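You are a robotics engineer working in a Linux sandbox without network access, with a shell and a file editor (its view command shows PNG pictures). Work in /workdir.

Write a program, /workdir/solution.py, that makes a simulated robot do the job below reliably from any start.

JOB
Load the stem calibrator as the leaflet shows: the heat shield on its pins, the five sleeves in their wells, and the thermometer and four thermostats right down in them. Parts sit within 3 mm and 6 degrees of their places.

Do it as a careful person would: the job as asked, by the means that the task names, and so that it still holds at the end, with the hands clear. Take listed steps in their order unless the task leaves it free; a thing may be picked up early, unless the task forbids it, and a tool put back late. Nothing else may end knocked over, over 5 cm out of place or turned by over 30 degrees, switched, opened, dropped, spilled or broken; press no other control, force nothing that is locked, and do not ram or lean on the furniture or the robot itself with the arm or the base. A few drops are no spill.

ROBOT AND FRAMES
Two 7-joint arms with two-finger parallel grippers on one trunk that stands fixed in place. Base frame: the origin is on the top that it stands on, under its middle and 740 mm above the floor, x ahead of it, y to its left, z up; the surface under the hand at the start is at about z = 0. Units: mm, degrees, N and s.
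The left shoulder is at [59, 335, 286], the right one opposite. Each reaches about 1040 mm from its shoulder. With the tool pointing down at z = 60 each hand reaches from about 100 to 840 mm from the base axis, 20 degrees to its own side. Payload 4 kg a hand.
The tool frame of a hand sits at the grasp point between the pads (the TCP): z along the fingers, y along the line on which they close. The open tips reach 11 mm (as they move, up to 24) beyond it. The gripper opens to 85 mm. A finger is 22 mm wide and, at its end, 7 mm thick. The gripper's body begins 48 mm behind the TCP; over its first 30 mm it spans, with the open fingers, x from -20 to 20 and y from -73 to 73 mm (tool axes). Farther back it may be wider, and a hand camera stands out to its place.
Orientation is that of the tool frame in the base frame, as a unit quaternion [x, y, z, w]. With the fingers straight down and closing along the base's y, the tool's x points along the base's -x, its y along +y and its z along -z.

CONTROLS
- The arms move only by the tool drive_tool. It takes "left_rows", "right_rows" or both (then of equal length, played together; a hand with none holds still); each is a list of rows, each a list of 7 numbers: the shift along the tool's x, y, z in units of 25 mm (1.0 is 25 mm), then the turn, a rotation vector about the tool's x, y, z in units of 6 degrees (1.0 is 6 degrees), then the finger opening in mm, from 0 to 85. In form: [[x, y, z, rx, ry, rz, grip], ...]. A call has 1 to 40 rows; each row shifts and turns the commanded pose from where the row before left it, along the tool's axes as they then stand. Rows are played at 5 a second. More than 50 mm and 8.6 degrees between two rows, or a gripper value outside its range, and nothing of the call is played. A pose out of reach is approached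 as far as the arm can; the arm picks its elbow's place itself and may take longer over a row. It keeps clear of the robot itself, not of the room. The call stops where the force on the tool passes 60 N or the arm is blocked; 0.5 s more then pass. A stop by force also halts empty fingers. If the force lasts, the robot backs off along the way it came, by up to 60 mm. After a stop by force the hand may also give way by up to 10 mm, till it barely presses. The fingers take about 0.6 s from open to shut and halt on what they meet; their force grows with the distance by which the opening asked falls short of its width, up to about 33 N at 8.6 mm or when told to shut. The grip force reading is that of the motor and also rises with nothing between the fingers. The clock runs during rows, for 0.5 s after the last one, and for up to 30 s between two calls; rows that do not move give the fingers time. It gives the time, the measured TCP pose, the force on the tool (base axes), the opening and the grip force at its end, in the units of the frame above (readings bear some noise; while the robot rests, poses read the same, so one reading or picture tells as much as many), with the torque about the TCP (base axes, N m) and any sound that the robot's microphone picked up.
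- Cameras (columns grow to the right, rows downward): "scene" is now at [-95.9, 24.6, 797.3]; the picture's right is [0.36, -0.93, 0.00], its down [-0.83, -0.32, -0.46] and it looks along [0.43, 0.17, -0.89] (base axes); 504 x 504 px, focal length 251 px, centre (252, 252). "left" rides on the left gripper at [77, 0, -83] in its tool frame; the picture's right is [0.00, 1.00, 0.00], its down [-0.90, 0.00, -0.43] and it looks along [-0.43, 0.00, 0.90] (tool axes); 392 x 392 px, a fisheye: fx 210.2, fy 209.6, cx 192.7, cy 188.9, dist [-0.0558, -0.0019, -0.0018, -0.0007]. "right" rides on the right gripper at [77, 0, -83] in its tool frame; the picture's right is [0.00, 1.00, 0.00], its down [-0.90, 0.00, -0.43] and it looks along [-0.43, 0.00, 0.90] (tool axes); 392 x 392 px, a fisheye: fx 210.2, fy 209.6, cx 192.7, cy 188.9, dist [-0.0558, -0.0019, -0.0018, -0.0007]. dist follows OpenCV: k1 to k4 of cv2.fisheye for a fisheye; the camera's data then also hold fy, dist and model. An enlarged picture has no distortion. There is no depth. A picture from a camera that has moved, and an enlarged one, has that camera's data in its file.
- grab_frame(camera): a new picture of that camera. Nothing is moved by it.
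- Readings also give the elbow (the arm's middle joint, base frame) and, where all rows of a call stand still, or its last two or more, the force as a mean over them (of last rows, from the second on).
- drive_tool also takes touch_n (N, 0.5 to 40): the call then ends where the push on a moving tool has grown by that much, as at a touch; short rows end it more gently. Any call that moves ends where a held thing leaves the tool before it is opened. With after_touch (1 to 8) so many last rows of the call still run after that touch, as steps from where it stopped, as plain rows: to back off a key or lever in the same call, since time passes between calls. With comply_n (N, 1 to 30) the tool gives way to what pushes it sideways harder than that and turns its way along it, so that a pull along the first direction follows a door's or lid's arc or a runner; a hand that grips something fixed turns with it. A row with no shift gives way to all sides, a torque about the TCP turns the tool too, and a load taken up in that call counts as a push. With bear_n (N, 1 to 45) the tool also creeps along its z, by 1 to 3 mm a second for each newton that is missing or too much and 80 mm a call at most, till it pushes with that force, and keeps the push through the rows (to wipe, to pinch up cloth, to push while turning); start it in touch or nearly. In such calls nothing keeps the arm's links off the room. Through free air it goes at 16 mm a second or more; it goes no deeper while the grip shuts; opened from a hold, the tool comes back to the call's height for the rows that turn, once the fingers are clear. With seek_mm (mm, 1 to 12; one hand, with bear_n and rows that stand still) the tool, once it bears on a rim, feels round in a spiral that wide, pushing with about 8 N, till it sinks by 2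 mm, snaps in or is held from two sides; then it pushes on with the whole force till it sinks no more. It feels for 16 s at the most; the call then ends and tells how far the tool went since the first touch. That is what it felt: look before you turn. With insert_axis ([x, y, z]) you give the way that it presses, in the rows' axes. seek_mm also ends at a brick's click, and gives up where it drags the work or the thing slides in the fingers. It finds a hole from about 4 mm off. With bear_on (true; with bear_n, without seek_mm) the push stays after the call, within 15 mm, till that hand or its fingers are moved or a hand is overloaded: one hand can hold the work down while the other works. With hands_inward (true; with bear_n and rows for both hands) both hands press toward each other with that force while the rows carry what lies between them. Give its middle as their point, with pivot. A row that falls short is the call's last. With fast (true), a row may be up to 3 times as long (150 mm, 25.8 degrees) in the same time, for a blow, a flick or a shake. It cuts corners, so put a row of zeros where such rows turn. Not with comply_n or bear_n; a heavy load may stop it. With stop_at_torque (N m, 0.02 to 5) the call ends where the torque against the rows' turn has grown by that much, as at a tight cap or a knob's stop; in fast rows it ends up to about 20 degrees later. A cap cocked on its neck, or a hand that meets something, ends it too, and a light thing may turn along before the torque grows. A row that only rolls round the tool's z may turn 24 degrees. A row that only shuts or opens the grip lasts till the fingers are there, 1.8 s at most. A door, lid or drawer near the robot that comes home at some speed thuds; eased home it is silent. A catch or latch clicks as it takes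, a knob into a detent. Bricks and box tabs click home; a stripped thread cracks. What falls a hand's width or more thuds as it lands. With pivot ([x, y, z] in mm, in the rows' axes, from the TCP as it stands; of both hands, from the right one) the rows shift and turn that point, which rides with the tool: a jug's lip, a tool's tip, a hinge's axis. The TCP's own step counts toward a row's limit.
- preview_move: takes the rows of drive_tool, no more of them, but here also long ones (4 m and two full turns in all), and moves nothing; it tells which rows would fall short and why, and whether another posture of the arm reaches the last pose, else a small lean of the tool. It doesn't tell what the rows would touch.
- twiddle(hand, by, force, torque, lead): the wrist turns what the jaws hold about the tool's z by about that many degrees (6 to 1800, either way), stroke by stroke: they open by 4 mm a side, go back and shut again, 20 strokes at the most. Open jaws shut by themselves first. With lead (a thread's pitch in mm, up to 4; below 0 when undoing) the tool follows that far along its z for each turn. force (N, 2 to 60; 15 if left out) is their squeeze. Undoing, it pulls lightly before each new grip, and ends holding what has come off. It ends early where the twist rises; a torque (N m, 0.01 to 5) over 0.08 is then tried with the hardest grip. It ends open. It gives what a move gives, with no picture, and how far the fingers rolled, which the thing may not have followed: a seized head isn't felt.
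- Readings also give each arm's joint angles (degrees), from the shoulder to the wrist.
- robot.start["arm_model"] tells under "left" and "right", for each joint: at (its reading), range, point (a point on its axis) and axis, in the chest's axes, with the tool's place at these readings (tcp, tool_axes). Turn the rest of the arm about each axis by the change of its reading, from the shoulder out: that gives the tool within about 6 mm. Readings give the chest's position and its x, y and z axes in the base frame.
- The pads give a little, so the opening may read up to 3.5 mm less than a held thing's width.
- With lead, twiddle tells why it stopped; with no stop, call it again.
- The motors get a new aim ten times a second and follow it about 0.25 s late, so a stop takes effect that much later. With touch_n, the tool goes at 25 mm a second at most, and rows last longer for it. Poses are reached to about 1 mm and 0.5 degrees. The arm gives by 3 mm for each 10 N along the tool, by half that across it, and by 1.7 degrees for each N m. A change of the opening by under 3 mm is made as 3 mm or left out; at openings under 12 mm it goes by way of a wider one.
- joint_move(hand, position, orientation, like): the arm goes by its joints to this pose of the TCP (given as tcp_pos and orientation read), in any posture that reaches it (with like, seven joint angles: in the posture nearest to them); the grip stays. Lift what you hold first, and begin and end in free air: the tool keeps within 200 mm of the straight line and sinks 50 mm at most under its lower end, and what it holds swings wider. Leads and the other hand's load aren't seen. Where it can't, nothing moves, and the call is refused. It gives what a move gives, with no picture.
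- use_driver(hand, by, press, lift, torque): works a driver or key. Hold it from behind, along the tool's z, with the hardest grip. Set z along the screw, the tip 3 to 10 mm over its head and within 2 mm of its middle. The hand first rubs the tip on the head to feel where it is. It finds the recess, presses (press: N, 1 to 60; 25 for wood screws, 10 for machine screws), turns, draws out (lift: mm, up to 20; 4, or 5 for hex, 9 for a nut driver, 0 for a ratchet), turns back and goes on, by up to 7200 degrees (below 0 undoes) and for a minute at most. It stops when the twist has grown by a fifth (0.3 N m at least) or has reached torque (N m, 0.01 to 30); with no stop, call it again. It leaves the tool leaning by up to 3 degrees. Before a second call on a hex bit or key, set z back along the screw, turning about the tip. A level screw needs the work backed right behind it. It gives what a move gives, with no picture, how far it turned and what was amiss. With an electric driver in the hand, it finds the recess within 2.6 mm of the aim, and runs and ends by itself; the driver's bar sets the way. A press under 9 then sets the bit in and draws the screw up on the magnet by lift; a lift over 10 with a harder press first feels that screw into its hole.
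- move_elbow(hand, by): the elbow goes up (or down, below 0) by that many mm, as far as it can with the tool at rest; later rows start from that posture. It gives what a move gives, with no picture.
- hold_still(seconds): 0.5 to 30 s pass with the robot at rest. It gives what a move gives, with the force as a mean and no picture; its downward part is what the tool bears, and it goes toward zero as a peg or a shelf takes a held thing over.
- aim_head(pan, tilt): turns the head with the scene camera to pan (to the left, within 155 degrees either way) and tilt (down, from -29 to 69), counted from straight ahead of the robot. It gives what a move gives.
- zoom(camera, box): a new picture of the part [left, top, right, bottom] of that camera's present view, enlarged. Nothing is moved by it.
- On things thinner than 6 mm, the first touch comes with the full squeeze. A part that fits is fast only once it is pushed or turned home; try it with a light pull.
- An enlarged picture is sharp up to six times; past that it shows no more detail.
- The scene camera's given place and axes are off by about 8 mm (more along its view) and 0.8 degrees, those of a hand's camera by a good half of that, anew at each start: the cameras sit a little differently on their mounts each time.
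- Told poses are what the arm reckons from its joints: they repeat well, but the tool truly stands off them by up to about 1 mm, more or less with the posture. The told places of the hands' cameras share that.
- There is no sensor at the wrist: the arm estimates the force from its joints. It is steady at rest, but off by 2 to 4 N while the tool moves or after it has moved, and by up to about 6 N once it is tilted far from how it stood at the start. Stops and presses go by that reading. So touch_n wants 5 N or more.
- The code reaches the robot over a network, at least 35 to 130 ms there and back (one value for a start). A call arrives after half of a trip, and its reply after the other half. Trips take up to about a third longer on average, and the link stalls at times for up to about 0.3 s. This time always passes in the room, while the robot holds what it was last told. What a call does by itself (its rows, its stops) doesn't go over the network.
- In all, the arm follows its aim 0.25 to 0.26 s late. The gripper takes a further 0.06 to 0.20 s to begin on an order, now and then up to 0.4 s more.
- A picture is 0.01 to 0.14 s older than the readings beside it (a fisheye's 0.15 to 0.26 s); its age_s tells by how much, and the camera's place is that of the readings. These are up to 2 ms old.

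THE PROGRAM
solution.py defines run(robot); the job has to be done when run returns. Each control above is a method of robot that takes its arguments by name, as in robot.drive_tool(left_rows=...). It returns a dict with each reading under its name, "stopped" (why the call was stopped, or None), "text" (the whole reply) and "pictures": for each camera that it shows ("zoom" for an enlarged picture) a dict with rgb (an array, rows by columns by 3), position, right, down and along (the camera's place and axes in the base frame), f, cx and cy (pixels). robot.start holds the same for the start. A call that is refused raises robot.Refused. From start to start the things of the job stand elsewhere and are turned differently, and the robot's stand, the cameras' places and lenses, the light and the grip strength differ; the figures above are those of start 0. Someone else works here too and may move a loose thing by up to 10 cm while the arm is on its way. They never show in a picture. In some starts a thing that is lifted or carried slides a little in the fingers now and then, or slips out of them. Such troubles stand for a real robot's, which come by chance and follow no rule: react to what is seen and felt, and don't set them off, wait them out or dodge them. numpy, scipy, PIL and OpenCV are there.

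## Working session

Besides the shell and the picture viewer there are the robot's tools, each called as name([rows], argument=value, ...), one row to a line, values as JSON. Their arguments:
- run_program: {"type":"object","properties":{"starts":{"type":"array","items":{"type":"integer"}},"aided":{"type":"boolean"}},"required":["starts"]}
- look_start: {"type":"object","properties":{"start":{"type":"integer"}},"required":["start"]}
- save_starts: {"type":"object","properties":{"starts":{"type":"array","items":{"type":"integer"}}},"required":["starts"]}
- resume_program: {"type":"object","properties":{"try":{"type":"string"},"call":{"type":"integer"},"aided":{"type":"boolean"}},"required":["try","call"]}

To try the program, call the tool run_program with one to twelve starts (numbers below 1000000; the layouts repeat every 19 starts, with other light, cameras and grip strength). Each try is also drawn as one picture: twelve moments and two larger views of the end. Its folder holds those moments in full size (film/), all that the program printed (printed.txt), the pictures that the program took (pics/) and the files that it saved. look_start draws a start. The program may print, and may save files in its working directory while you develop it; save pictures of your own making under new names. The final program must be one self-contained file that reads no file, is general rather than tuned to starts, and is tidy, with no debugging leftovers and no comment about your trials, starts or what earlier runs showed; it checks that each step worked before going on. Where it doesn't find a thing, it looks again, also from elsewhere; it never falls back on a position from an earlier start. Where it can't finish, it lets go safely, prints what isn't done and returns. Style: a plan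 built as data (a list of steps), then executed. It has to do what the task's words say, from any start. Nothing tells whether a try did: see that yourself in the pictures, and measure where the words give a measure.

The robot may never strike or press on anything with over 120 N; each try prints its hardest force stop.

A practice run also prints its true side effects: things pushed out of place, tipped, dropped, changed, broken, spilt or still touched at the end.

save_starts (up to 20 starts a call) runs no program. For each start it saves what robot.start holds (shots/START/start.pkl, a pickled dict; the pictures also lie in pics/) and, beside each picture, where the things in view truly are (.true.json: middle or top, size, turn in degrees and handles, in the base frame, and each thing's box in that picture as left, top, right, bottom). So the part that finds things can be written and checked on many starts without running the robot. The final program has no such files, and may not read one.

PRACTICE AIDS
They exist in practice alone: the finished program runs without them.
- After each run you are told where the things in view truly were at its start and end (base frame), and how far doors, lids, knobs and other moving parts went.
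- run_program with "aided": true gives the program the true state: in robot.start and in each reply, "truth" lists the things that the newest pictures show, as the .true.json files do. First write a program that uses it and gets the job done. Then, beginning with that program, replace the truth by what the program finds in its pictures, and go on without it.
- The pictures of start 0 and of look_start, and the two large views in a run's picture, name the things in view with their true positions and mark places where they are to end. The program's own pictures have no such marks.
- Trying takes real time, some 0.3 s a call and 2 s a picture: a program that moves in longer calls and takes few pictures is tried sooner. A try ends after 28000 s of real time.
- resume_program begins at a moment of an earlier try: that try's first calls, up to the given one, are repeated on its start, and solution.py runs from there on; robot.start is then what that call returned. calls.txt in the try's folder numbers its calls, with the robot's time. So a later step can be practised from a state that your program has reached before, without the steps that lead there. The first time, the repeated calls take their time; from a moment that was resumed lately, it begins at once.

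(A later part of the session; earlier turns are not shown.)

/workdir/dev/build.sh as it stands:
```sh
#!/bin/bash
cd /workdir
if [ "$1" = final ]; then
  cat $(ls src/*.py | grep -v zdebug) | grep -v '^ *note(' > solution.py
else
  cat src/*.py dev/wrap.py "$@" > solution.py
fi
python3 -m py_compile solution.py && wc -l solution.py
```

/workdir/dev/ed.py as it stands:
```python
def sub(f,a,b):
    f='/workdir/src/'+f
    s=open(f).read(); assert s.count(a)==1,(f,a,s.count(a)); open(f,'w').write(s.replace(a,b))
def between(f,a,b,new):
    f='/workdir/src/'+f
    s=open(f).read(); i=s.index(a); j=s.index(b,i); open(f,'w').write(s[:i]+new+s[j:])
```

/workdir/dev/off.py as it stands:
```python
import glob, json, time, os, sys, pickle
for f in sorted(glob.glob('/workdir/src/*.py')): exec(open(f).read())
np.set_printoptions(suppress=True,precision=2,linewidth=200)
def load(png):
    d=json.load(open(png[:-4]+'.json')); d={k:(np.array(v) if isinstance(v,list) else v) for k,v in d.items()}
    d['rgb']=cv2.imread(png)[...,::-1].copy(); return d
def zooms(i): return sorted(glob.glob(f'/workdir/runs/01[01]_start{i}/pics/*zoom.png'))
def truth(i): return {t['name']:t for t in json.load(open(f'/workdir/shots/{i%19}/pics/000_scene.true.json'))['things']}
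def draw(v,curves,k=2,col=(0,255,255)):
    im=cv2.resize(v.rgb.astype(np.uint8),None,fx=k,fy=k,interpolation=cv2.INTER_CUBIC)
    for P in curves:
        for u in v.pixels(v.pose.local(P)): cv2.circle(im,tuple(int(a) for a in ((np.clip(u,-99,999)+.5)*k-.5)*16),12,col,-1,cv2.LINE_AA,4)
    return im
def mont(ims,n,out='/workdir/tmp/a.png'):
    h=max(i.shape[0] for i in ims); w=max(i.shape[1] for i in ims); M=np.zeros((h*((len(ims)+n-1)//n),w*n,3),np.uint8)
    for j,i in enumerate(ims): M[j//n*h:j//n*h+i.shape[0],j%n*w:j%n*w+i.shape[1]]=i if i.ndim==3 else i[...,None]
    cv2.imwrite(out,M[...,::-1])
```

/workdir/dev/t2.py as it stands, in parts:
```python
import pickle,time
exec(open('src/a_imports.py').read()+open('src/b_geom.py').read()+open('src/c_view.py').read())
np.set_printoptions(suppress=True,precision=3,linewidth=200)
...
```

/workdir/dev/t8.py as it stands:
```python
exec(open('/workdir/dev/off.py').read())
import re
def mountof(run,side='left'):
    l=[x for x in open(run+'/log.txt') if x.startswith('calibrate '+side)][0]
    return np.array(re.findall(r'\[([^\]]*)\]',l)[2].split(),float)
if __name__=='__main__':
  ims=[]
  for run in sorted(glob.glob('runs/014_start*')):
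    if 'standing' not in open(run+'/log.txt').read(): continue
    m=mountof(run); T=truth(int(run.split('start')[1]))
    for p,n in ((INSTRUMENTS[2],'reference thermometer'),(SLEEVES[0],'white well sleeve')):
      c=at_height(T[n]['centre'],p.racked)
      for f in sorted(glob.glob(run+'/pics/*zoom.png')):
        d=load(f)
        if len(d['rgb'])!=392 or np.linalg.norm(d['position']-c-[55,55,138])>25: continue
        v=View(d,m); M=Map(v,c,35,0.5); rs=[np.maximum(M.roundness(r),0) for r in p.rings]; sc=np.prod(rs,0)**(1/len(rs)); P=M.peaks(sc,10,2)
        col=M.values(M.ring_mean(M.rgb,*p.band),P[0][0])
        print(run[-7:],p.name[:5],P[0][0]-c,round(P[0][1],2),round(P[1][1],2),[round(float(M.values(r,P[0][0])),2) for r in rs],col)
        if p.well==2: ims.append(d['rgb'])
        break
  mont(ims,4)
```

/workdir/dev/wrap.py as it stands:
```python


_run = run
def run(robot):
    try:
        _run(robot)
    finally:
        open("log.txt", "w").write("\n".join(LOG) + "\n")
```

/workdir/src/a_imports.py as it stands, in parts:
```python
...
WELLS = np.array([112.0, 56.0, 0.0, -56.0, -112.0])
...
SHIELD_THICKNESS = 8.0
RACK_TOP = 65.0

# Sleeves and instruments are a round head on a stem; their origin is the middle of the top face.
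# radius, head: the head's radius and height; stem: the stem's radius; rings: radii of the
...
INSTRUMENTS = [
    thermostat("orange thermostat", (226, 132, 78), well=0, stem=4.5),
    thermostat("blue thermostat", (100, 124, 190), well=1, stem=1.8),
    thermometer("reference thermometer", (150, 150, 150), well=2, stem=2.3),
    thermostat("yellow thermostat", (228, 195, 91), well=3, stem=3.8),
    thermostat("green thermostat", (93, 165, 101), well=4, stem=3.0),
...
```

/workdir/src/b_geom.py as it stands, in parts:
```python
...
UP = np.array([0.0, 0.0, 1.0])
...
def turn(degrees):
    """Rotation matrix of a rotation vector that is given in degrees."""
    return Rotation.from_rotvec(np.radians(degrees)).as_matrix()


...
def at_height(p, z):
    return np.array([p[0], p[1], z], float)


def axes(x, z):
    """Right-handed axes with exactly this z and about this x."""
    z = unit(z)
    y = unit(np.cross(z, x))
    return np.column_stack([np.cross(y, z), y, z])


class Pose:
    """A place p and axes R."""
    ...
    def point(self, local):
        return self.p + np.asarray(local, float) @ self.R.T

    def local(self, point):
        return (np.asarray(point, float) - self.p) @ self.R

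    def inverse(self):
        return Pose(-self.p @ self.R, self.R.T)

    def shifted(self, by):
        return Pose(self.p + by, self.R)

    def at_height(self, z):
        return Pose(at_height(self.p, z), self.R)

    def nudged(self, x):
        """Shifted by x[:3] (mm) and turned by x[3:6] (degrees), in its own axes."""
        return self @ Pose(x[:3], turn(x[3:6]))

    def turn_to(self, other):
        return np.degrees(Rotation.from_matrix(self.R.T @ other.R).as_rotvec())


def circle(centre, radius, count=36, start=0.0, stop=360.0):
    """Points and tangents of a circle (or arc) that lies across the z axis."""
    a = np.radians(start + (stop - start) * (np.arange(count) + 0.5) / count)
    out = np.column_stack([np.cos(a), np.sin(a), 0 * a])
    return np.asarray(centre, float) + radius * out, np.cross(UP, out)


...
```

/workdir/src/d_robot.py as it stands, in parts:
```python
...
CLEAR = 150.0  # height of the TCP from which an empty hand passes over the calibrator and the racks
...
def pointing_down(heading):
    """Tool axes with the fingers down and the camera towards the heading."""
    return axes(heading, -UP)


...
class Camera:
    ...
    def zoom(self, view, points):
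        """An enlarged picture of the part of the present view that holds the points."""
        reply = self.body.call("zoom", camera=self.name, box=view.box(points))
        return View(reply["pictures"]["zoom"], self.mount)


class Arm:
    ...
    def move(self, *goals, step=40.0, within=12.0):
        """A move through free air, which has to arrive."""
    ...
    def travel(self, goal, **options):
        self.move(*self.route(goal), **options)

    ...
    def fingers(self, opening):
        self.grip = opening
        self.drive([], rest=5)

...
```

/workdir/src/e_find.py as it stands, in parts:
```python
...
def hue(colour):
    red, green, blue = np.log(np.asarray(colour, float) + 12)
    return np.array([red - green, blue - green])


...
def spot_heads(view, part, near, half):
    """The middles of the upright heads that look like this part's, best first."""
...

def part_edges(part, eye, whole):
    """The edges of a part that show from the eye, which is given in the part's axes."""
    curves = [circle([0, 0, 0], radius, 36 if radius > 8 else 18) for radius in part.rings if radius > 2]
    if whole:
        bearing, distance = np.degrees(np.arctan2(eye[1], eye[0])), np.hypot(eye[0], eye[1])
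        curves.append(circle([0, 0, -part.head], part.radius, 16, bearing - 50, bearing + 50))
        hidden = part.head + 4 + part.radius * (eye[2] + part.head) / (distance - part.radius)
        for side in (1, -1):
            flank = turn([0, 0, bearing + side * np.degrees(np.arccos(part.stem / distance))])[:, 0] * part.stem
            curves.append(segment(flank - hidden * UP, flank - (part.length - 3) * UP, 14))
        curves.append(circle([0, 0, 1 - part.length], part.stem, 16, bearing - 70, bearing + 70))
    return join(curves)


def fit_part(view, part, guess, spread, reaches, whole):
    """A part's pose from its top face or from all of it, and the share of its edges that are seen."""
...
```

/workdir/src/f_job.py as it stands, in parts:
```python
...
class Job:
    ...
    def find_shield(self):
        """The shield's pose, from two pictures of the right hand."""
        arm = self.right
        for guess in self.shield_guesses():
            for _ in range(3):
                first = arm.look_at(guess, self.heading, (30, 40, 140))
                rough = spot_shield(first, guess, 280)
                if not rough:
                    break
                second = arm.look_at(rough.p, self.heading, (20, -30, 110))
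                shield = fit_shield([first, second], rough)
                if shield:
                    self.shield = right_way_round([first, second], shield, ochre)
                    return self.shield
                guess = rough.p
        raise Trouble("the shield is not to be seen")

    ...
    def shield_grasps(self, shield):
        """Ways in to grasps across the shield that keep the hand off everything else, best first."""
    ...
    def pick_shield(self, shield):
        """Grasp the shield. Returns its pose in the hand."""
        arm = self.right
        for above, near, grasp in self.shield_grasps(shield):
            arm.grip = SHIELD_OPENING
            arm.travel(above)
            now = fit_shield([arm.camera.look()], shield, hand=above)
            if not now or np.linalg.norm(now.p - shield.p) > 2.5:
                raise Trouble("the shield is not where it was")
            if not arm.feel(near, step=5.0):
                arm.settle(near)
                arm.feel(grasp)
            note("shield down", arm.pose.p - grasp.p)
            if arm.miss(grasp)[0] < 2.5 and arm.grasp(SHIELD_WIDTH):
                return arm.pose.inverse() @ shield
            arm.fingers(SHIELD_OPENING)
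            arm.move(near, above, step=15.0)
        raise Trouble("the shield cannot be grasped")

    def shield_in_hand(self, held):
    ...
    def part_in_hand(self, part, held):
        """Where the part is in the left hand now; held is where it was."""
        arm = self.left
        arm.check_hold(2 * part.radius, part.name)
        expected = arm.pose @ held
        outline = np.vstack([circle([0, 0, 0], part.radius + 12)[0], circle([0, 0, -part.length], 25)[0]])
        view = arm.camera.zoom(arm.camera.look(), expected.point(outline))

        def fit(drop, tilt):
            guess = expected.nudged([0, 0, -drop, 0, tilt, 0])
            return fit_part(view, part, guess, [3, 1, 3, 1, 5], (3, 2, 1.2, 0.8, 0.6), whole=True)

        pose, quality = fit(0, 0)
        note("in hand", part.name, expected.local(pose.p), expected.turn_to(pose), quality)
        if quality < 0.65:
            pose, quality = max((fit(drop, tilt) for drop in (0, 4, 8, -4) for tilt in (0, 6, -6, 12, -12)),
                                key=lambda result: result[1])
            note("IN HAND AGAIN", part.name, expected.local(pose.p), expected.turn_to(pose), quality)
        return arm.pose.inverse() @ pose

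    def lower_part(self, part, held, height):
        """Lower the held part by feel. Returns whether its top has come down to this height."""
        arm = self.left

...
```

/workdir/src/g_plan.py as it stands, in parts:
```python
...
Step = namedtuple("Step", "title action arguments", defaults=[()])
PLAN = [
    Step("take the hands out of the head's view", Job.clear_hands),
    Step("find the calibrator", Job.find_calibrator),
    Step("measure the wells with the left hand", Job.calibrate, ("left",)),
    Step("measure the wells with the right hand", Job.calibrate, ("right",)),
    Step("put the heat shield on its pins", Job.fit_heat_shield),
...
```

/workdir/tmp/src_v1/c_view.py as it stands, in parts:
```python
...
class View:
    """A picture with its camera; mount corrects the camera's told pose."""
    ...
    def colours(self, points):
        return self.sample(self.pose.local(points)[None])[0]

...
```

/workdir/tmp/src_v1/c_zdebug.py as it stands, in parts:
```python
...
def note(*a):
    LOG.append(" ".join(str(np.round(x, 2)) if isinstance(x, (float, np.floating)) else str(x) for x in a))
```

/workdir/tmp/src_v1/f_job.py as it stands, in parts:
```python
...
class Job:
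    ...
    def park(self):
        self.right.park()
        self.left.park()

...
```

View /workdir/tmp/a.png

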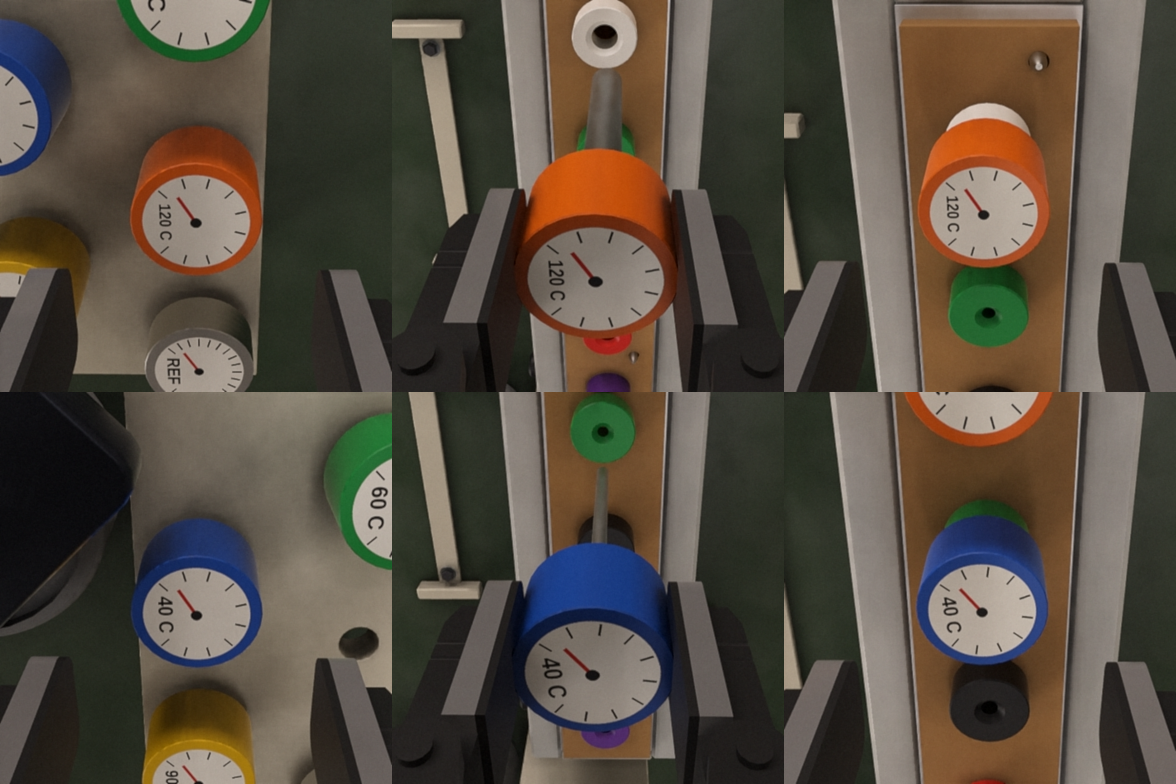

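```bash
cd /workdir && python3 - <<'E'
exec(open('dev/ed.py').read())
sub('e_find.py','def part_edges(','''def needle_turn(view, dial, way):
    """By how many degrees the red needle of a dial is turned from this way."""
    facing = Pose(dial.p, axes(way, dial.R[:, 2]))
    rings = [view.colours(facing.point(circle([0, 0, 0], radius, 360, -180, 180)[0])) for radius in (4, 6, 8)]
    redness = hue(np.mean(rings, 0).T)[0]
    return gaussian_filter1d(redness, 3, mode="wrap").argmax() - 179.5


def part_edges(''')
E
cat > dev/t15.py <<'E'
exec(open('/workdir/dev/off.py').read())
exec(open('/workdir/dev/t8.py').read().split("if __name__")[0].split("\n",1)[1])
def tname(T,p): return [k for k in T if k.split()[0]==p.name.split()[0] and k.split()[-1]==p.name.split()[-1]][0]
for run in sorted(glob.glob('runs/024_start*')):
    m=mountof(run); k=int(run.split('start')[1]); T=truth(k); Z=[load(f) for f in sorted(glob.glob(run+'/pics/*zoom.png'))]
    B=np.array([262,92,0.])+(35.4 if k%19 in(0,10) else 0); out=[]
    for w in (0,1):
      for p in INSTRUMENTS:
        c=at_height(T[tname(T,p)]['centre'],p.racked) if w==0 else at_height(B+WELLS[p.well]*.7071,p.seated)
        for d in Z:
            if len(d['rgb'])==392 and np.linalg.norm(d['position']-c-[55,55,138])<20:
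                v=View(d,m); h=spot_heads(v,p,c,35)
                if h:
                    pose,q=fit_part(v,p,Pose(h[0],np.eye(3)),[2,2,.1,.1,.1],(1.5,.8),False)
                    out.append(float(needle_turn(v,pose,np.array([1,1,0.])))); break
    print(k,out)
E
python3 dev/t15.py
```

```text
21 [31.5, 32.5, 33.5, 32.5, 31.5, 31.5, 31.5, 33.5, 31.5, 31.5]
22 [31.5, 31.5, 33.5, 31.5, 31.5, 31.5, 38.5, 23.5, 31.5, 31.5]
25 [31.5, 31.5, 33.5, 31.5, 31.5, 31.5, 31.5, 31.5, 31.5, 24.5]
26 [32.5, 32.5, 32.5, 31.5, 31.5, 31.5, 31.5, 28.5, 31.5, 31.5]
27 [31.5, 31.5, 33.5, 31.5, 31.5, 31.5, 31.5, 30.5, 31.5, 31.5]
30 [31.5, 31.5, 33.5, 31.5, 31.5, 30.5, 31.5, 30.5, 26.5, 31.5]
31 [31.5, 31.5, 33.5, 31.5, 31.5, 31.5, 31.5, 30.5, 31.5, 32.5]
32 [31.5, 31.5, 34.5, 31.5, 31.5, 31.5, 31.5, 29.5, 31.5, 31.5]
33 [31.5, 31.5, 34.5, 31.5, 31.5, 31.5, 38.5, 32.5, 31.5, 31.5]
35 [31.5, 32.5, 34.5, 31.5, 31.5, 31.5, 31.5, 28.5, 31.5, 31.5]
38 [31.5, 31.5, 34.5, 31.5, 31.5, 31.5, 31.5, 30.5, 31.5, 31.5]
39 [31.5, 31.5, 33.5, 31.5, 31.5, 31.5, 31.5, 30.5, 31.5, 31.5]
```

```bash
cd /workdir && python3 - <<'E'
exec(open('dev/ed.py').read())
sub('a_imports.py','RACK_TOP = 65.0\n','RACK_TOP = 65.0\nNEEDLE = 31.5  # degrees from the calibrator\'s x to the needle of a cold dial that faces its front\n')
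sub('f_job.py','''            note("IN HAND AGAIN", part.name, expected.local(pose.p), expected.turn_to(pose), quality)
''','''            note("IN HAND AGAIN", part.name, expected.local(pose.p), expected.turn_to(pose), quality)
        if part in INSTRUMENTS:
            twist = needle_turn(view, pose, self.block.R @ turn([0, 0, NEEDLE])[:, 0])
            note("twist", twist)
            pose = pose.nudged([0, 0, 0, 0, 0, np.clip(twist, -25, 25)])
''')
sub('f_job.py','''"""Where the part is in the left hand now; held is where it was."""''','''"""Where the part is in the left hand now, with the turn of its dial; held is where it was."""''')
E
cat > dev/x6.py <<'E'

def misplace(job):
    x0 = int(round(job.find_shield().p[0] / 1000)) 
    shield = job.shield
    key = int(job.body.robot.start["truth"][0]["centre"][0]) if False else None
    c = [t for t in job.body.robot.start["truth"] if t["name"] == "heat shield"][0]["centre"][0]
    x, y, yaw, u = {210: (150, 290, 43, 120), 158: (85, 225, 47, -90), 186: (130, 265, 20, 120), 232: (215, 320, 70, 0), 159: (100, 275, 26, 120)}[int(c)]
    global GRASP_PLACES
    keep, GRASP_PLACES = GRASP_PLACES, (u,)
    held = job.pick_shield(shield)
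    GRASP_PLACES = keep
    arm = job.right
    goal = Pose([x, y, 9], turn([0, 0, yaw])) @ held.inverse()
    arm.move(arm.aim.shifted(20 * UP), goal.shifted(25 * UP), goal, step=10.0, within=np.inf)
    arm.fingers(60)
    note("MISPLACED", (arm.pose @ held).p)
    arm.move(arm.aim.shifted(30 * UP), Pose([230, 180, 120], arm.aim.R), step=15.0, within=np.inf)
    arm.park()
PLAN[:] = PLAN[:4] + [Step("misplace", misplace), PLAN[4]]
E
dev/build.sh dev/x6.py
```

```text
1135 solution.py
```

run_program(starts=[9,1,15,17,18], aided=true)

```text
start 9: the program ran to its end; ended at 132 s after 160 calls; force stops 0; side effects: none; picture: runs/025_start9/film.png
truly, at the start (base frame, mm): heat shield middle [210.0, 201.0, 14.0], turned -137.0 degrees; green well sleeve middle [426.0, 244.0, 41.0], turned -135.0 degrees; white well sleeve middle [506.0, 323.0, 41.0], turned -135.0 degrees; red well sleeve middle [466.0, 284.0, 41.0], turned -135.0 degrees; black well sleeve middle [452.0, 337.0, 41.0], turned -135.0 degrees; purple well sleeve middle [412.0, 298.0, 41.0], turned -135.0 degrees; reference thermometer middle [30.0, -152.0, 53.0], turned -135.0 degrees; orange stem thermostat middle [70.0, -112.0, 57.0], turned -135.0 degrees; yellow stem thermostat middle [16.0, -98.0, 57.0], turned -135.0 degrees; blue stem thermostat middle [56.0, -59.0, 57.0], turned -135.0 degrees; green stem thermostat middle [110.0, -73.0, 57.0], turned -135.0 degrees; calibrator leaflet middle [496.0, 22.0, 133.0], turned -147.0 degrees
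truly, at the end (base frame, mm): heat shield middle [150.0, 291.0, 4.0], turned -138.0 degrees; green well sleeve middle [426.0, 244.0, 41.0], turned -135.0 degrees; white well sleeve middle [506.0, 323.0, 41.0], turned -135.0 degrees; red well sleeve middle [466.0, 284.0, 41.0], turned -135.0 degrees; black well sleeve middle [452.0, 337.0, 41.0], turned -135.0 degrees; purple well sleeve middle [412.0, 298.0, 41.0], turned -135.0 degrees; reference thermometer middle [30.0, -152.0, 53.0], turned -135.0 degrees; orange stem thermostat middle [70.0, -112.0, 57.0], turned -135.0 degrees; yellow stem thermostat middle [16.0, -98.0, 57.0], turned -135.0 degrees; blue stem thermostat middle [56.0, -59.0, 57.0], turned -135.0 degrees; green stem thermostat middle [110.0, -73.0, 57.0], turned -135.0 degrees
will look again: the shield cannot be grasped
will look again: the shield cannot be grasped
will look again: the shield cannot be grasped
will look again: the shield cannot be grasped
will look again: the shield cannot be grasped
will look again: the shield cannot be grasped
Stopped: the shield is not on its pins
Not done: put the heat shield on its pins

start 1: the program ran to its end; ended at 140 s after 87 calls; force stops 0; side effects: none; picture: runs/025_start1/film.png
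truly, at the start (base frame, mm): heat shield middle [158.0, 147.0, 14.0], turned -133.0 degrees; green well sleeve middle [426.0, 244.0, 41.0], turned -135.0 degrees; white well sleeve middle [506.0, 323.0, 41.0], turned -135.0 degrees; red well sleeve middle [466.0, 284.0, 41.0], turned -135.0 degrees; black well sleeve middle [452.0, 337.0, 41.0], turned -135.0 degrees; purple well sleeve middle [412.0, 298.0, 41.0], turned -135.0 degrees; reference thermometer middle [30.0, -152.0, 53.0], turned -135.0 degrees; orange stem thermostat middle [70.0, -112.0, 57.0], turned -135.0 degrees; yellow stem thermostat middle [16.0, -98.0, 57.0], turned -135.0 degrees; blue stem thermostat middle [56.0, -59.0, 57.0], turned -135.0 degrees; green stem thermostat middle [110.0, -73.0, 57.0], turned -135.0 degrees; calibrator leaflet middle [423.0, -88.0, 133.0], turned -118.0 degrees
truly, at the end (base frame, mm): heat shield middle [262.0, 92.0, 76.0], turned -135.0 degrees; green well sleeve middle [426.0, 244.0, 41.0], turned -135.0 degrees; white well sleeve middle [506.0, 323.0, 41.0], turned -135.0 degrees; red well sleeve middle [466.0, 284.0, 41.0], turned -135.0 degrees; black well sleeve middle [452.0, 337.0, 41.0], turned -135.0 degrees; purple well sleeve middle [412.0, 298.0, 41.0], turned -135.0 degrees; reference thermometer middle [30.0, -152.0, 53.0], turned -135.0 degrees; orange stem thermostat middle [70.0, -112.0, 57.0], turned -135.0 degrees; yellow stem thermostat middle [16.0, -98.0, 57.0], turned -135.0 degrees; blue stem thermostat middle [56.0, -59.0, 57.0], turned -135.0 degrees; green stem thermostat middle [110.0, -73.0, 57.0], turned -135.0 degrees; calibrator leaflet middle [423.0, -88.0, 133.0], turned -118.0 degrees
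The calibrator is loaded.

start 15: the program ran to its end; ended at 143 s after 159 calls; force stops 0; side effects: none; picture: runs/025_start15/film.png
truly, at the start (base frame, mm): heat shield middle [186.0, 164.0, 14.0], turned -130.0 degrees; green well sleeve middle [426.0, 244.0, 41.0], turned -135.0 degrees; white well sleeve middle [506.0, 323.0, 41.0], turned -135.0 degrees; red well sleeve middle [466.0, 284.0, 41.0], turned -135.0 degrees; black well sleeve middle [452.0, 337.0, 41.0], turned -135.0 degrees; purple well sleeve middle [412.0, 298.0, 41.0], turned -135.0 degrees; reference thermometer middle [30.0, -152.0, 53.0], turned -135.0 degrees; orange stem thermostat middle [70.0, -112.0, 57.0], turned -135.0 degrees; yellow stem thermostat middle [16.0, -98.0, 57.0], turned -135.0 degrees; blue stem thermostat middle [56.0, -59.0, 57.0], turned -135.0 degrees; green stem thermostat middle [110.0, -73.0, 57.0], turned -135.0 degrees; calibrator leaflet middle [510.0, -71.0, 133.0], turned -137.0 degrees
truly, at the end (base frame, mm): heat shield middle [128.0, 267.0, 4.0], turned -160.0 degrees; green well sleeve middle [426.0, 244.0, 41.0], turned -135.0 degrees; white well sleeve middle [506.0, 323.0, 41.0], turned -135.0 degrees; red well sleeve middle [466.0, 284.0, 41.0], turned -135.0 degrees; black well sleeve middle [452.0, 337.0, 41.0], turned -135.0 degrees; purple well sleeve middle [412.0, 298.0, 41.0], turned -135.0 degrees; reference thermometer middle [30.0, -152.0, 53.0], turned -135.0 degrees; orange stem thermostat middle [70.0, -112.0, 57.0], turned -135.0 degrees; yellow stem thermostat middle [16.0, -98.0, 57.0], turned -135.0 degrees; blue stem thermostat middle [56.0, -59.0, 57.0], turned -135.0 degrees;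 green stem thermostat middle [110.0, -73.0, 57.0], turned -135.0 degrees; calibrator leaflet middle [510.0, -71.0, 133.0], turned -137.0 degrees
will look again: the shield cannot be grasped
will look again: the shield cannot be grasped
will look again: the shield cannot be grasped
will look again: the shield cannot be grasped
will look again: the shield cannot be grasped
will look again: the shield cannot be grasped
Stopped: the shield is not on its pins
Not done: put the heat shield on its pins

start 17: the program ran to its end; ended at 138 s after 80 calls; force stops 0; side effects: none; picture: runs/025_start17/film.png
truly, at the start (base frame, mm): heat shield middle [232.0, 222.0, 14.0], turned -142.0 degrees; green well sleeve middle [426.0, 244.0, 41.0], turned -135.0 degrees; white well sleeve middle [506.0, 323.0, 41.0], turned -135.0 degrees; red well sleeve middle [466.0, 284.0, 41.0], turned -135.0 degrees; black well sleeve middle [452.0, 337.0, 41.0], turned -135.0 degrees; purple well sleeve middle [412.0, 298.0, 41.0], turned -135.0 degrees; reference thermometer middle [30.0, -152.0, 53.0], turned -135.0 degrees; orange stem thermostat middle [70.0, -112.0, 57.0], turned -135.0 degrees; yellow stem thermostat middle [16.0, -98.0, 57.0], turned -135.0 degrees; blue stem thermostat middle [56.0, -59.0, 57.0], turned -135.0 degrees; green stem thermostat middle [110.0, -73.0, 57.0], turned -135.0 degrees; calibrator leaflet middle [531.0, 3.0, 133.0], turned -128.0 degrees
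truly, at the end (base frame, mm): heat shield middle [261.0, 92.0, 76.0], turned -135.0 degrees; green well sleeve middle [426.0, 244.0, 41.0], turned -135.0 degrees; white well sleeve middle [506.0, 323.0, 41.0], turned -135.0 degrees; red well sleeve middle [466.0, 284.0, 41.0], turned -135.0 degrees; black well sleeve middle [452.0, 337.0, 41.0], turned -135.0 degrees; purple well sleeve middle [412.0, 298.0, 41.0], turned -135.0 degrees; reference thermometer middle [30.0, -152.0, 53.0], turned -135.0 degrees; orange stem thermostat middle [70.0, -112.0, 57.0], turned -135.0 degrees; yellow stem thermostat middle [16.0, -98.0, 57.0], turned -135.0 degrees; blue stem thermostat middle [56.0, -59.0, 57.0], turned -135.0 degrees; green stem thermostat middle [110.0, -73.0, 57.0], turned -135.0 degrees; calibrator leaflet middle [531.0, 3.0, 133.0], turned -128.0 degrees
The calibrator is loaded.

start 18: the program ran to its end; ended at 137 s after 154 calls; force stops 0; side effects: none; picture: runs/025_start18/film.png
truly, at the start (base frame, mm): heat shield middle [159.0, 197.0, 10.0], turned -154.0 degrees; green well sleeve middle [426.0, 244.0, 41.0], turned -135.0 degrees; white well sleeve middle [506.0, 323.0, 41.0], turned -135.0 degrees; red well sleeve middle [466.0, 284.0, 41.0], turned -135.0 degrees; black well sleeve middle [452.0, 337.0, 41.0], turned -135.0 degrees; purple well sleeve middle [412.0, 298.0, 41.0], turned -135.0 degrees; reference thermometer middle [30.0, -152.0, 53.0], turned -135.0 degrees; orange stem thermostat middle [70.0, -112.0, 57.0], turned -135.0 degrees; yellow stem thermostat middle [16.0, -98.0, 57.0], turned -135.0 degrees; blue stem thermostat middle [56.0, -59.0, 57.0], turned -135.0 degrees; green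 stem thermostat middle [110.0, -73.0, 57.0], turned -135.0 degrees; calibrator leaflet middle [511.0, -30.0, 133.0], turned -119.0 degrees
truly, at the end (base frame, mm): heat shield middle [103.0, 272.0, 4.0], turned -152.0 degrees; green well sleeve middle [426.0, 244.0, 41.0], turned -135.0 degrees; white well sleeve middle [506.0, 323.0, 41.0], turned -135.0 degrees; red well sleeve middle [466.0, 284.0, 41.0], turned -135.0 degrees; black well sleeve middle [452.0, 337.0, 41.0], turned -135.0 degrees; purple well sleeve middle [412.0, 298.0, 41.0], turned -135.0 degrees; reference thermometer middle [30.0, -152.0, 53.0], turned -135.0 degrees; orange stem thermostat middle [70.0, -112.0, 57.0], turned -135.0 degrees; yellow stem thermostat middle [16.0, -98.0, 57.0], turned -135.0 degrees; blue stem thermostat middle [56.0, -59.0, 57.0], turned -135.0 degrees; green stem thermostat middle [110.0, -73.0, 57.0], turned -135.0 degrees
will look again: the shield cannot be grasped
will look again: the shield cannot be grasped
will look again: the shield cannot be grasped
will look again: the shield cannot be grasped
will look again: the shield cannot be grasped
will look again: the shield cannot be grasped
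Stopped: the shield is not on its pins
Not done: put the heat shield on its pins
```

```bash
cd /workdir && for d in $(ls -d runs/* | tail -5); do echo == $d; grep -E "MISPL|shield at|TROUBLE|shield grasp|shield placed|shield down" $d/log.txt | cut -c1-170 | tail -n +4; done
```

```text
== runs/025_start1
shield at [ 83.96 226.     7.6 ] [-30.1  220.41 -72.4 ] [-0.27  0.23  2.05]
shield grasp 0 -90 0.0
shield down [ 0.96 -0.5  -1.18]
shield placed [ 0.21 -0.08  0.05] [-0.6, 1.2, 0.7]
shield at [261.15  91.32  79.52] [ 0.23 -0.09 -0.48] [-1.6   0.47 -0.04]
== runs/025_start15
shield at [128.92 267.02   7.4 ] [ 29.42 218.42 -72.6 ] [ -0.45   0.47 -25.33]
TROUBLE the shield cannot be grasped [135.2 224.6 156.1]
shield at [128.79 266.54   7.62] [ 28.99 218.17 -72.38] [ -1.2    0.54 -25.34]
TROUBLE the shield cannot be grasped [135.5 225.7 156.4]
shield at [128.68 266.33   7.53] [ 28.76 218.1  -72.47] [ -0.76   0.23 -25.35]
TROUBLE the shield cannot be grasped [135.5 225.8 156.7]
shield at [128.68 266.33   7.54] [ 28.76 218.09 -72.46] [ -0.65   0.19 -25.35]
TROUBLE the shield cannot be grasped [135.5 225.8 156.7]
shield at [128.66 266.33   7.55] [ 28.75 218.11 -72.45] [ -0.68   0.21 -25.35]
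TROUBLE the shield cannot be grasped [135.5 225.8 156.7]
shield at [128.68 266.33   7.51] [ 28.76 218.1  -72.49] [ -0.64   0.2  -25.35]
TROUBLE the shield cannot be grasped [135.5 225.8 156.7]
shield at [128.68 266.37   7.55] [ 28.79 218.13 -72.45] [ -0.55   0.19 -25.35]
== runs/025_start17
shield at [215.55 320.12   9.02] [130.12 192.6  -70.98] [-0.06  0.73 24.91]
shield grasp 0 0 0.0
shield down [ 0.36  0.22 -0.42]
shield placed [ 0.   -0.23  0.29] [-0.9, -0.4, -0.7]
shield at [259.93  92.31  79.74] [-0.02  0.43 -0.26] [ 0.13  0.3  -0.17]
== runs/025_start18
shield at [102.87 271.7    7.36] [ 15.36 239.65 -72.64] [ -0.94   0.24 -17.11]
TROUBLE the shield cannot be grasped [108.1 213.  151.5]
shield at [102.78 271.62   7.13] [ 15.24 239.66 -72.87] [ -1.38   0.32 -17.12]
TROUBLE the shield cannot be grasped [108.2 212.8 151.8]
shield at [102.79 271.61   7.1 ] [ 15.23 239.65 -72.9 ] [ -1.39   0.32 -17.12]
TROUBLE the shield cannot be grasped [108.2 212.8 151.8]
shield at [102.77 271.62   7.09] [ 15.24 239.67 -72.91] [ -1.24   0.3  -17.12]
TROUBLE the shield cannot be grasped [108.2 212.8 151.8]
shield at [102.77 271.61   7.11] [ 15.23 239.66 -72.89] [ -1.43   0.35 -17.12]
TROUBLE the shield cannot be grasped [108.2 212.8 151.8]
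shield at [102.78 271.61   7.1 ] [ 15.24 239.66 -72.9 ] [ -1.43   0.32 -17.12]
TROUBLE the shield cannot be grasped [108.2 212.8 151.8]
shield at [102.8  271.61   7.1 ] [ 15.25 239.64 -72.9 ] [ -1.36   0.34 -17.12]
== runs/025_start9
shield at [150.   291.23   6.85] [ 61.7  220.62 -73.15] [-0.37 -0.1  -2.58]
TROUBLE the shield cannot be grasped [157.1 247.2 159.3]
shield at [150.1  290.68   7.4 ] [ 61.38 220.16 -72.6 ] [-0.33  0.22 -2.51]
TROUBLE the shield cannot be grasped [157.8 247.9 159.2]
shield at [150.39 290.86   7.74] [ 61.71 220.08 -72.26] [-0.58  0.16 -2.51]
TROUBLE the shield cannot be grasped [157.8 247.9 159.7]
shield at [150.4  290.87   7.77] [ 61.73 220.08 -72.23] [-0.54  0.22 -2.5 ]
TROUBLE the shield cannot be grasped [157.8 247.9 159.7]
shield at [150.37 290.86   7.77] [ 61.7  220.1  -72.23] [-0.6   0.16 -2.51]
TROUBLE the shield cannot be grasped [157.8 247.9 159.7]
shield at [150.4  290.85   7.73] [ 61.71 220.07 -72.27] [-0.45  0.15 -2.51]
TROUBLE the shield cannot be grasped [157.8 247.9 159.7]
shield at [150.4  290.88   7.74] [ 61.74 220.09 -72.26] [-0.55  0.19 -2.5 ]
```

```bash
cd /workdir && python3 - <<'E'
exec(open('dev/ed.py').read())
sub('f_job.py','''        arm = self.right
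        for above, near, grasp in self.shield_grasps(shield):
''','''        arm = self.right
        hub = Pose(at_height(self.block.p + 60 * self.heading, CLEAR + 25), pointing_down(self.heading))
        arm.move(hub)
        for above, near, grasp in self.shield_grasps(shield):
''')
sub('f_job.py','''            arm.move(near, above, step=15.0)
''','''            arm.move(near, above, step=15.0)
            arm.travel(hub)
''')
sub('f_job.py','''"""Grasp the shield. Returns its pose in the hand."""''','''"""Grasp the shield, coming from above the calibrator. Returns its pose in the hand."""''')
E
dev/build.sh dev/x6.py
```

```text
1138 solution.py
```

run_program(starts=[9,15,18], aided=true)

```text
start 9: the program ran to its end; ended at 143 s after 87 calls; force stops 0; side effects: none; picture: runs/026_start9/film.png
truly, at the start (base frame, mm): heat shield middle [210.0, 201.0, 14.0], turned -137.0 degrees; green well sleeve middle [426.0, 244.0, 41.0], turned -135.0 degrees; white well sleeve middle [506.0, 323.0, 41.0], turned -135.0 degrees; red well sleeve middle [466.0, 284.0, 41.0], turned -135.0 degrees; black well sleeve middle [452.0, 337.0, 41.0], turned -135.0 degrees; purple well sleeve middle [412.0, 298.0, 41.0], turned -135.0 degrees; reference thermometer middle [30.0, -152.0, 53.0], turned -135.0 degrees; orange stem thermostat middle [70.0, -112.0, 57.0], turned -135.0 degrees; yellow stem thermostat middle [16.0, -98.0, 57.0], turned -135.0 degrees; blue stem thermostat middle [56.0, -59.0, 57.0], turned -135.0 degrees; green stem thermostat middle [110.0, -73.0, 57.0], turned -135.0 degrees; calibrator leaflet middle [496.0, 22.0, 133.0], turned -147.0 degrees
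truly, at the end (base frame, mm): heat shield middle [262.0, 92.0, 76.0], turned -135.0 degrees; green well sleeve middle [426.0, 244.0, 41.0], turned -135.0 degrees; white well sleeve middle [506.0, 323.0, 41.0], turned -135.0 degrees; red well sleeve middle [466.0, 284.0, 41.0], turned -135.0 degrees; black well sleeve middle [452.0, 337.0, 41.0], turned -135.0 degrees; purple well sleeve middle [412.0, 298.0, 41.0], turned -135.0 degrees; reference thermometer middle [30.0, -152.0, 53.0], turned -135.0 degrees; orange stem thermostat middle [70.0, -112.0, 57.0], turned -135.0 degrees; yellow stem thermostat middle [16.0, -98.0, 57.0], turned -135.0 degrees; blue stem thermostat middle [56.0, -59.0, 57.0], turned -135.0 degrees; green stem thermostat middle [110.0, -73.0, 57.0], turned -135.0 degrees; calibrator leaflet middle [496.0, 22.0, 133.0], turned -147.0 degrees
The calibrator is loaded.

start 15: the program ran to its end; ended at 149 s after 85 calls; force stops 0; side effects: none; picture: runs/026_start15/film.png
truly, at the start (base frame, mm): heat shield middle [186.0, 164.0, 14.0], turned -130.0 degrees; green well sleeve middle [426.0, 244.0, 41.0], turned -135.0 degrees; white well sleeve middle [506.0, 323.0, 41.0], turned -135.0 degrees; red well sleeve middle [466.0, 284.0, 41.0], turned -135.0 degrees; black well sleeve middle [452.0, 337.0, 41.0], turned -135.0 degrees; purple well sleeve middle [412.0, 298.0, 41.0], turned -135.0 degrees; reference thermometer middle [30.0, -152.0, 53.0], turned -135.0 degrees; orange stem thermostat middle [70.0, -112.0, 57.0], turned -135.0 degrees; yellow stem thermostat middle [16.0, -98.0, 57.0], turned -135.0 degrees; blue stem thermostat middle [56.0, -59.0, 57.0], turned -135.0 degrees; green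 stem thermostat middle [110.0, -73.0, 57.0], turned -135.0 degrees; calibrator leaflet middle [510.0, -71.0, 133.0], turned -137.0 degrees
truly, at the end (base frame, mm): heat shield middle [262.0, 92.0, 76.0], turned -135.0 degrees; green well sleeve middle [426.0, 244.0, 41.0], turned -135.0 degrees; white well sleeve middle [506.0, 323.0, 41.0], turned -135.0 degrees; red well sleeve middle [466.0, 284.0, 41.0], turned -135.0 degrees; black well sleeve middle [452.0, 337.0, 41.0], turned -135.0 degrees; purple well sleeve middle [412.0, 298.0, 41.0], turned -135.0 degrees; reference thermometer middle [30.0, -152.0, 53.0], turned -135.0 degrees; orange stem thermostat middle [70.0, -112.0, 57.0], turned -135.0 degrees; yellow stem thermostat middle [16.0, -98.0, 57.0], turned -135.0 degrees; blue stem thermostat middle [56.0, -59.0, 57.0], turned -135.0 degrees; green stem thermostat middle [110.0, -73.0, 57.0], turned -135.0 degrees; calibrator leaflet middle [510.0, -71.0, 133.0], turned -137.0 degrees
The calibrator is loaded.

start 18: the program ran to its end; ended at 161 s after 109 calls; force stops 0; side effects: none; picture: runs/026_start18/film.png
truly, at the start (base frame, mm): heat shield middle [159.0, 197.0, 10.0], turned -154.0 degrees; green well sleeve middle [426.0, 244.0, 41.0], turned -135.0 degrees; white well sleeve middle [506.0, 323.0, 41.0], turned -135.0 degrees; red well sleeve middle [466.0, 284.0, 41.0], turned -135.0 degrees; black well sleeve middle [452.0, 337.0, 41.0], turned -135.0 degrees; purple well sleeve middle [412.0, 298.0, 41.0], turned -135.0 degrees; reference thermometer middle [30.0, -152.0, 53.0], turned -135.0 degrees; orange stem thermostat middle [70.0, -112.0, 57.0], turned -135.0 degrees; yellow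 stem thermostat middle [16.0, -98.0, 57.0], turned -135.0 degrees; blue stem thermostat middle [56.0, -59.0, 57.0], turned -135.0 degrees; green stem thermostat middle [110.0, -73.0, 57.0], turned -135.0 degrees; calibrator leaflet middle [511.0, -30.0, 133.0], turned -119.0 degrees
truly, at the end (base frame, mm): heat shield middle [262.0, 92.0, 76.0], turned -135.0 degrees; green well sleeve middle [426.0, 244.0, 41.0], turned -135.0 degrees; white well sleeve middle [506.0, 323.0, 41.0], turned -135.0 degrees; red well sleeve middle [466.0, 284.0, 41.0], turned -135.0 degrees; black well sleeve middle [452.0, 337.0, 41.0], turned -135.0 degrees; purple well sleeve middle [412.0, 298.0, 41.0], turned -135.0 degrees; reference thermometer middle [30.0, -152.0, 53.0], turned -135.0 degrees; orange stem thermostat middle [70.0, -112.0, 57.0], turned -135.0 degrees; yellow stem thermostat middle [16.0, -98.0, 57.0], turned -135.0 degrees; blue stem thermostat middle [56.0, -59.0, 57.0], turned -135.0 degrees; green stem thermostat middle [110.0, -73.0, 57.0], turned -135.0 degrees; calibrator leaflet middle [511.0, -30.0, 133.0], turned -119.0 degrees
will look again: the shield is not where it was
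The calibrator is loaded.
```

```bash
cd /workdir && for d in $(ls -d runs/* | tail -3); do echo == $d; grep -E "MISPL|shield at|TROUBLE|shield grasp|shield placed|shield down" $d/log.txt | cut -c1-170 | tail -n +4 | head -9; done
```

```text
== runs/026_start15
shield at [130.12 264.     8.24] [ 28.55 215.65 -71.76] [ -0.93   0.37 -24.87]
shield grasp 0 30 0.0
shield down [-0.53 -0.1  -1.26]
shield placed [ 0.1  -0.22  0.23] [0.9, -4.4, 1.4]
shield at [262.71  91.81  79.63] [ 0.33  0.16 -0.37] [-0.48  0.38  0.21]
== runs/026_start18
shield at [101.65 272.41   5.16] [ 15.38 240.88 -74.84] [ -0.25  -0.41 -17.08]
shield grasp 0 90 1.83
TROUBLE the shield is not where it was [180.4 314.8  93. ]
shield at [101.95 271.34   7.23] [ 14.84 239.9  -72.77] [  0.25   0.16 -16.69]
shield grasp 0 90 0.73
shield down [-0.15  0.19 -0.36]
shield placed [ 0.44 -0.16  0.04] [-0.8, -0.2, 0.5]
shield at [261.54  91.59  79.68] [ 0.52 -0.04 -0.32] [-0.15  0.36  0.02]
== runs/026_start9
shield at [149.25 289.9    6.49] [ 60.76 219.91 -73.51] [-0.27  0.1  -2.07]
shield grasp 0 60 1.28
shield down [0.2  0.9  0.53]
shield placed [0.45 0.1  0.63] [-1.2, 0.0, 1.0]
shield at [262.54  91.61  79.75] [ 0.35 -0.33 -0.25] [0.07 0.2  0.15]
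```

```bash
cd /workdir && dev/build.sh
```

```text
1119 solution.py
```

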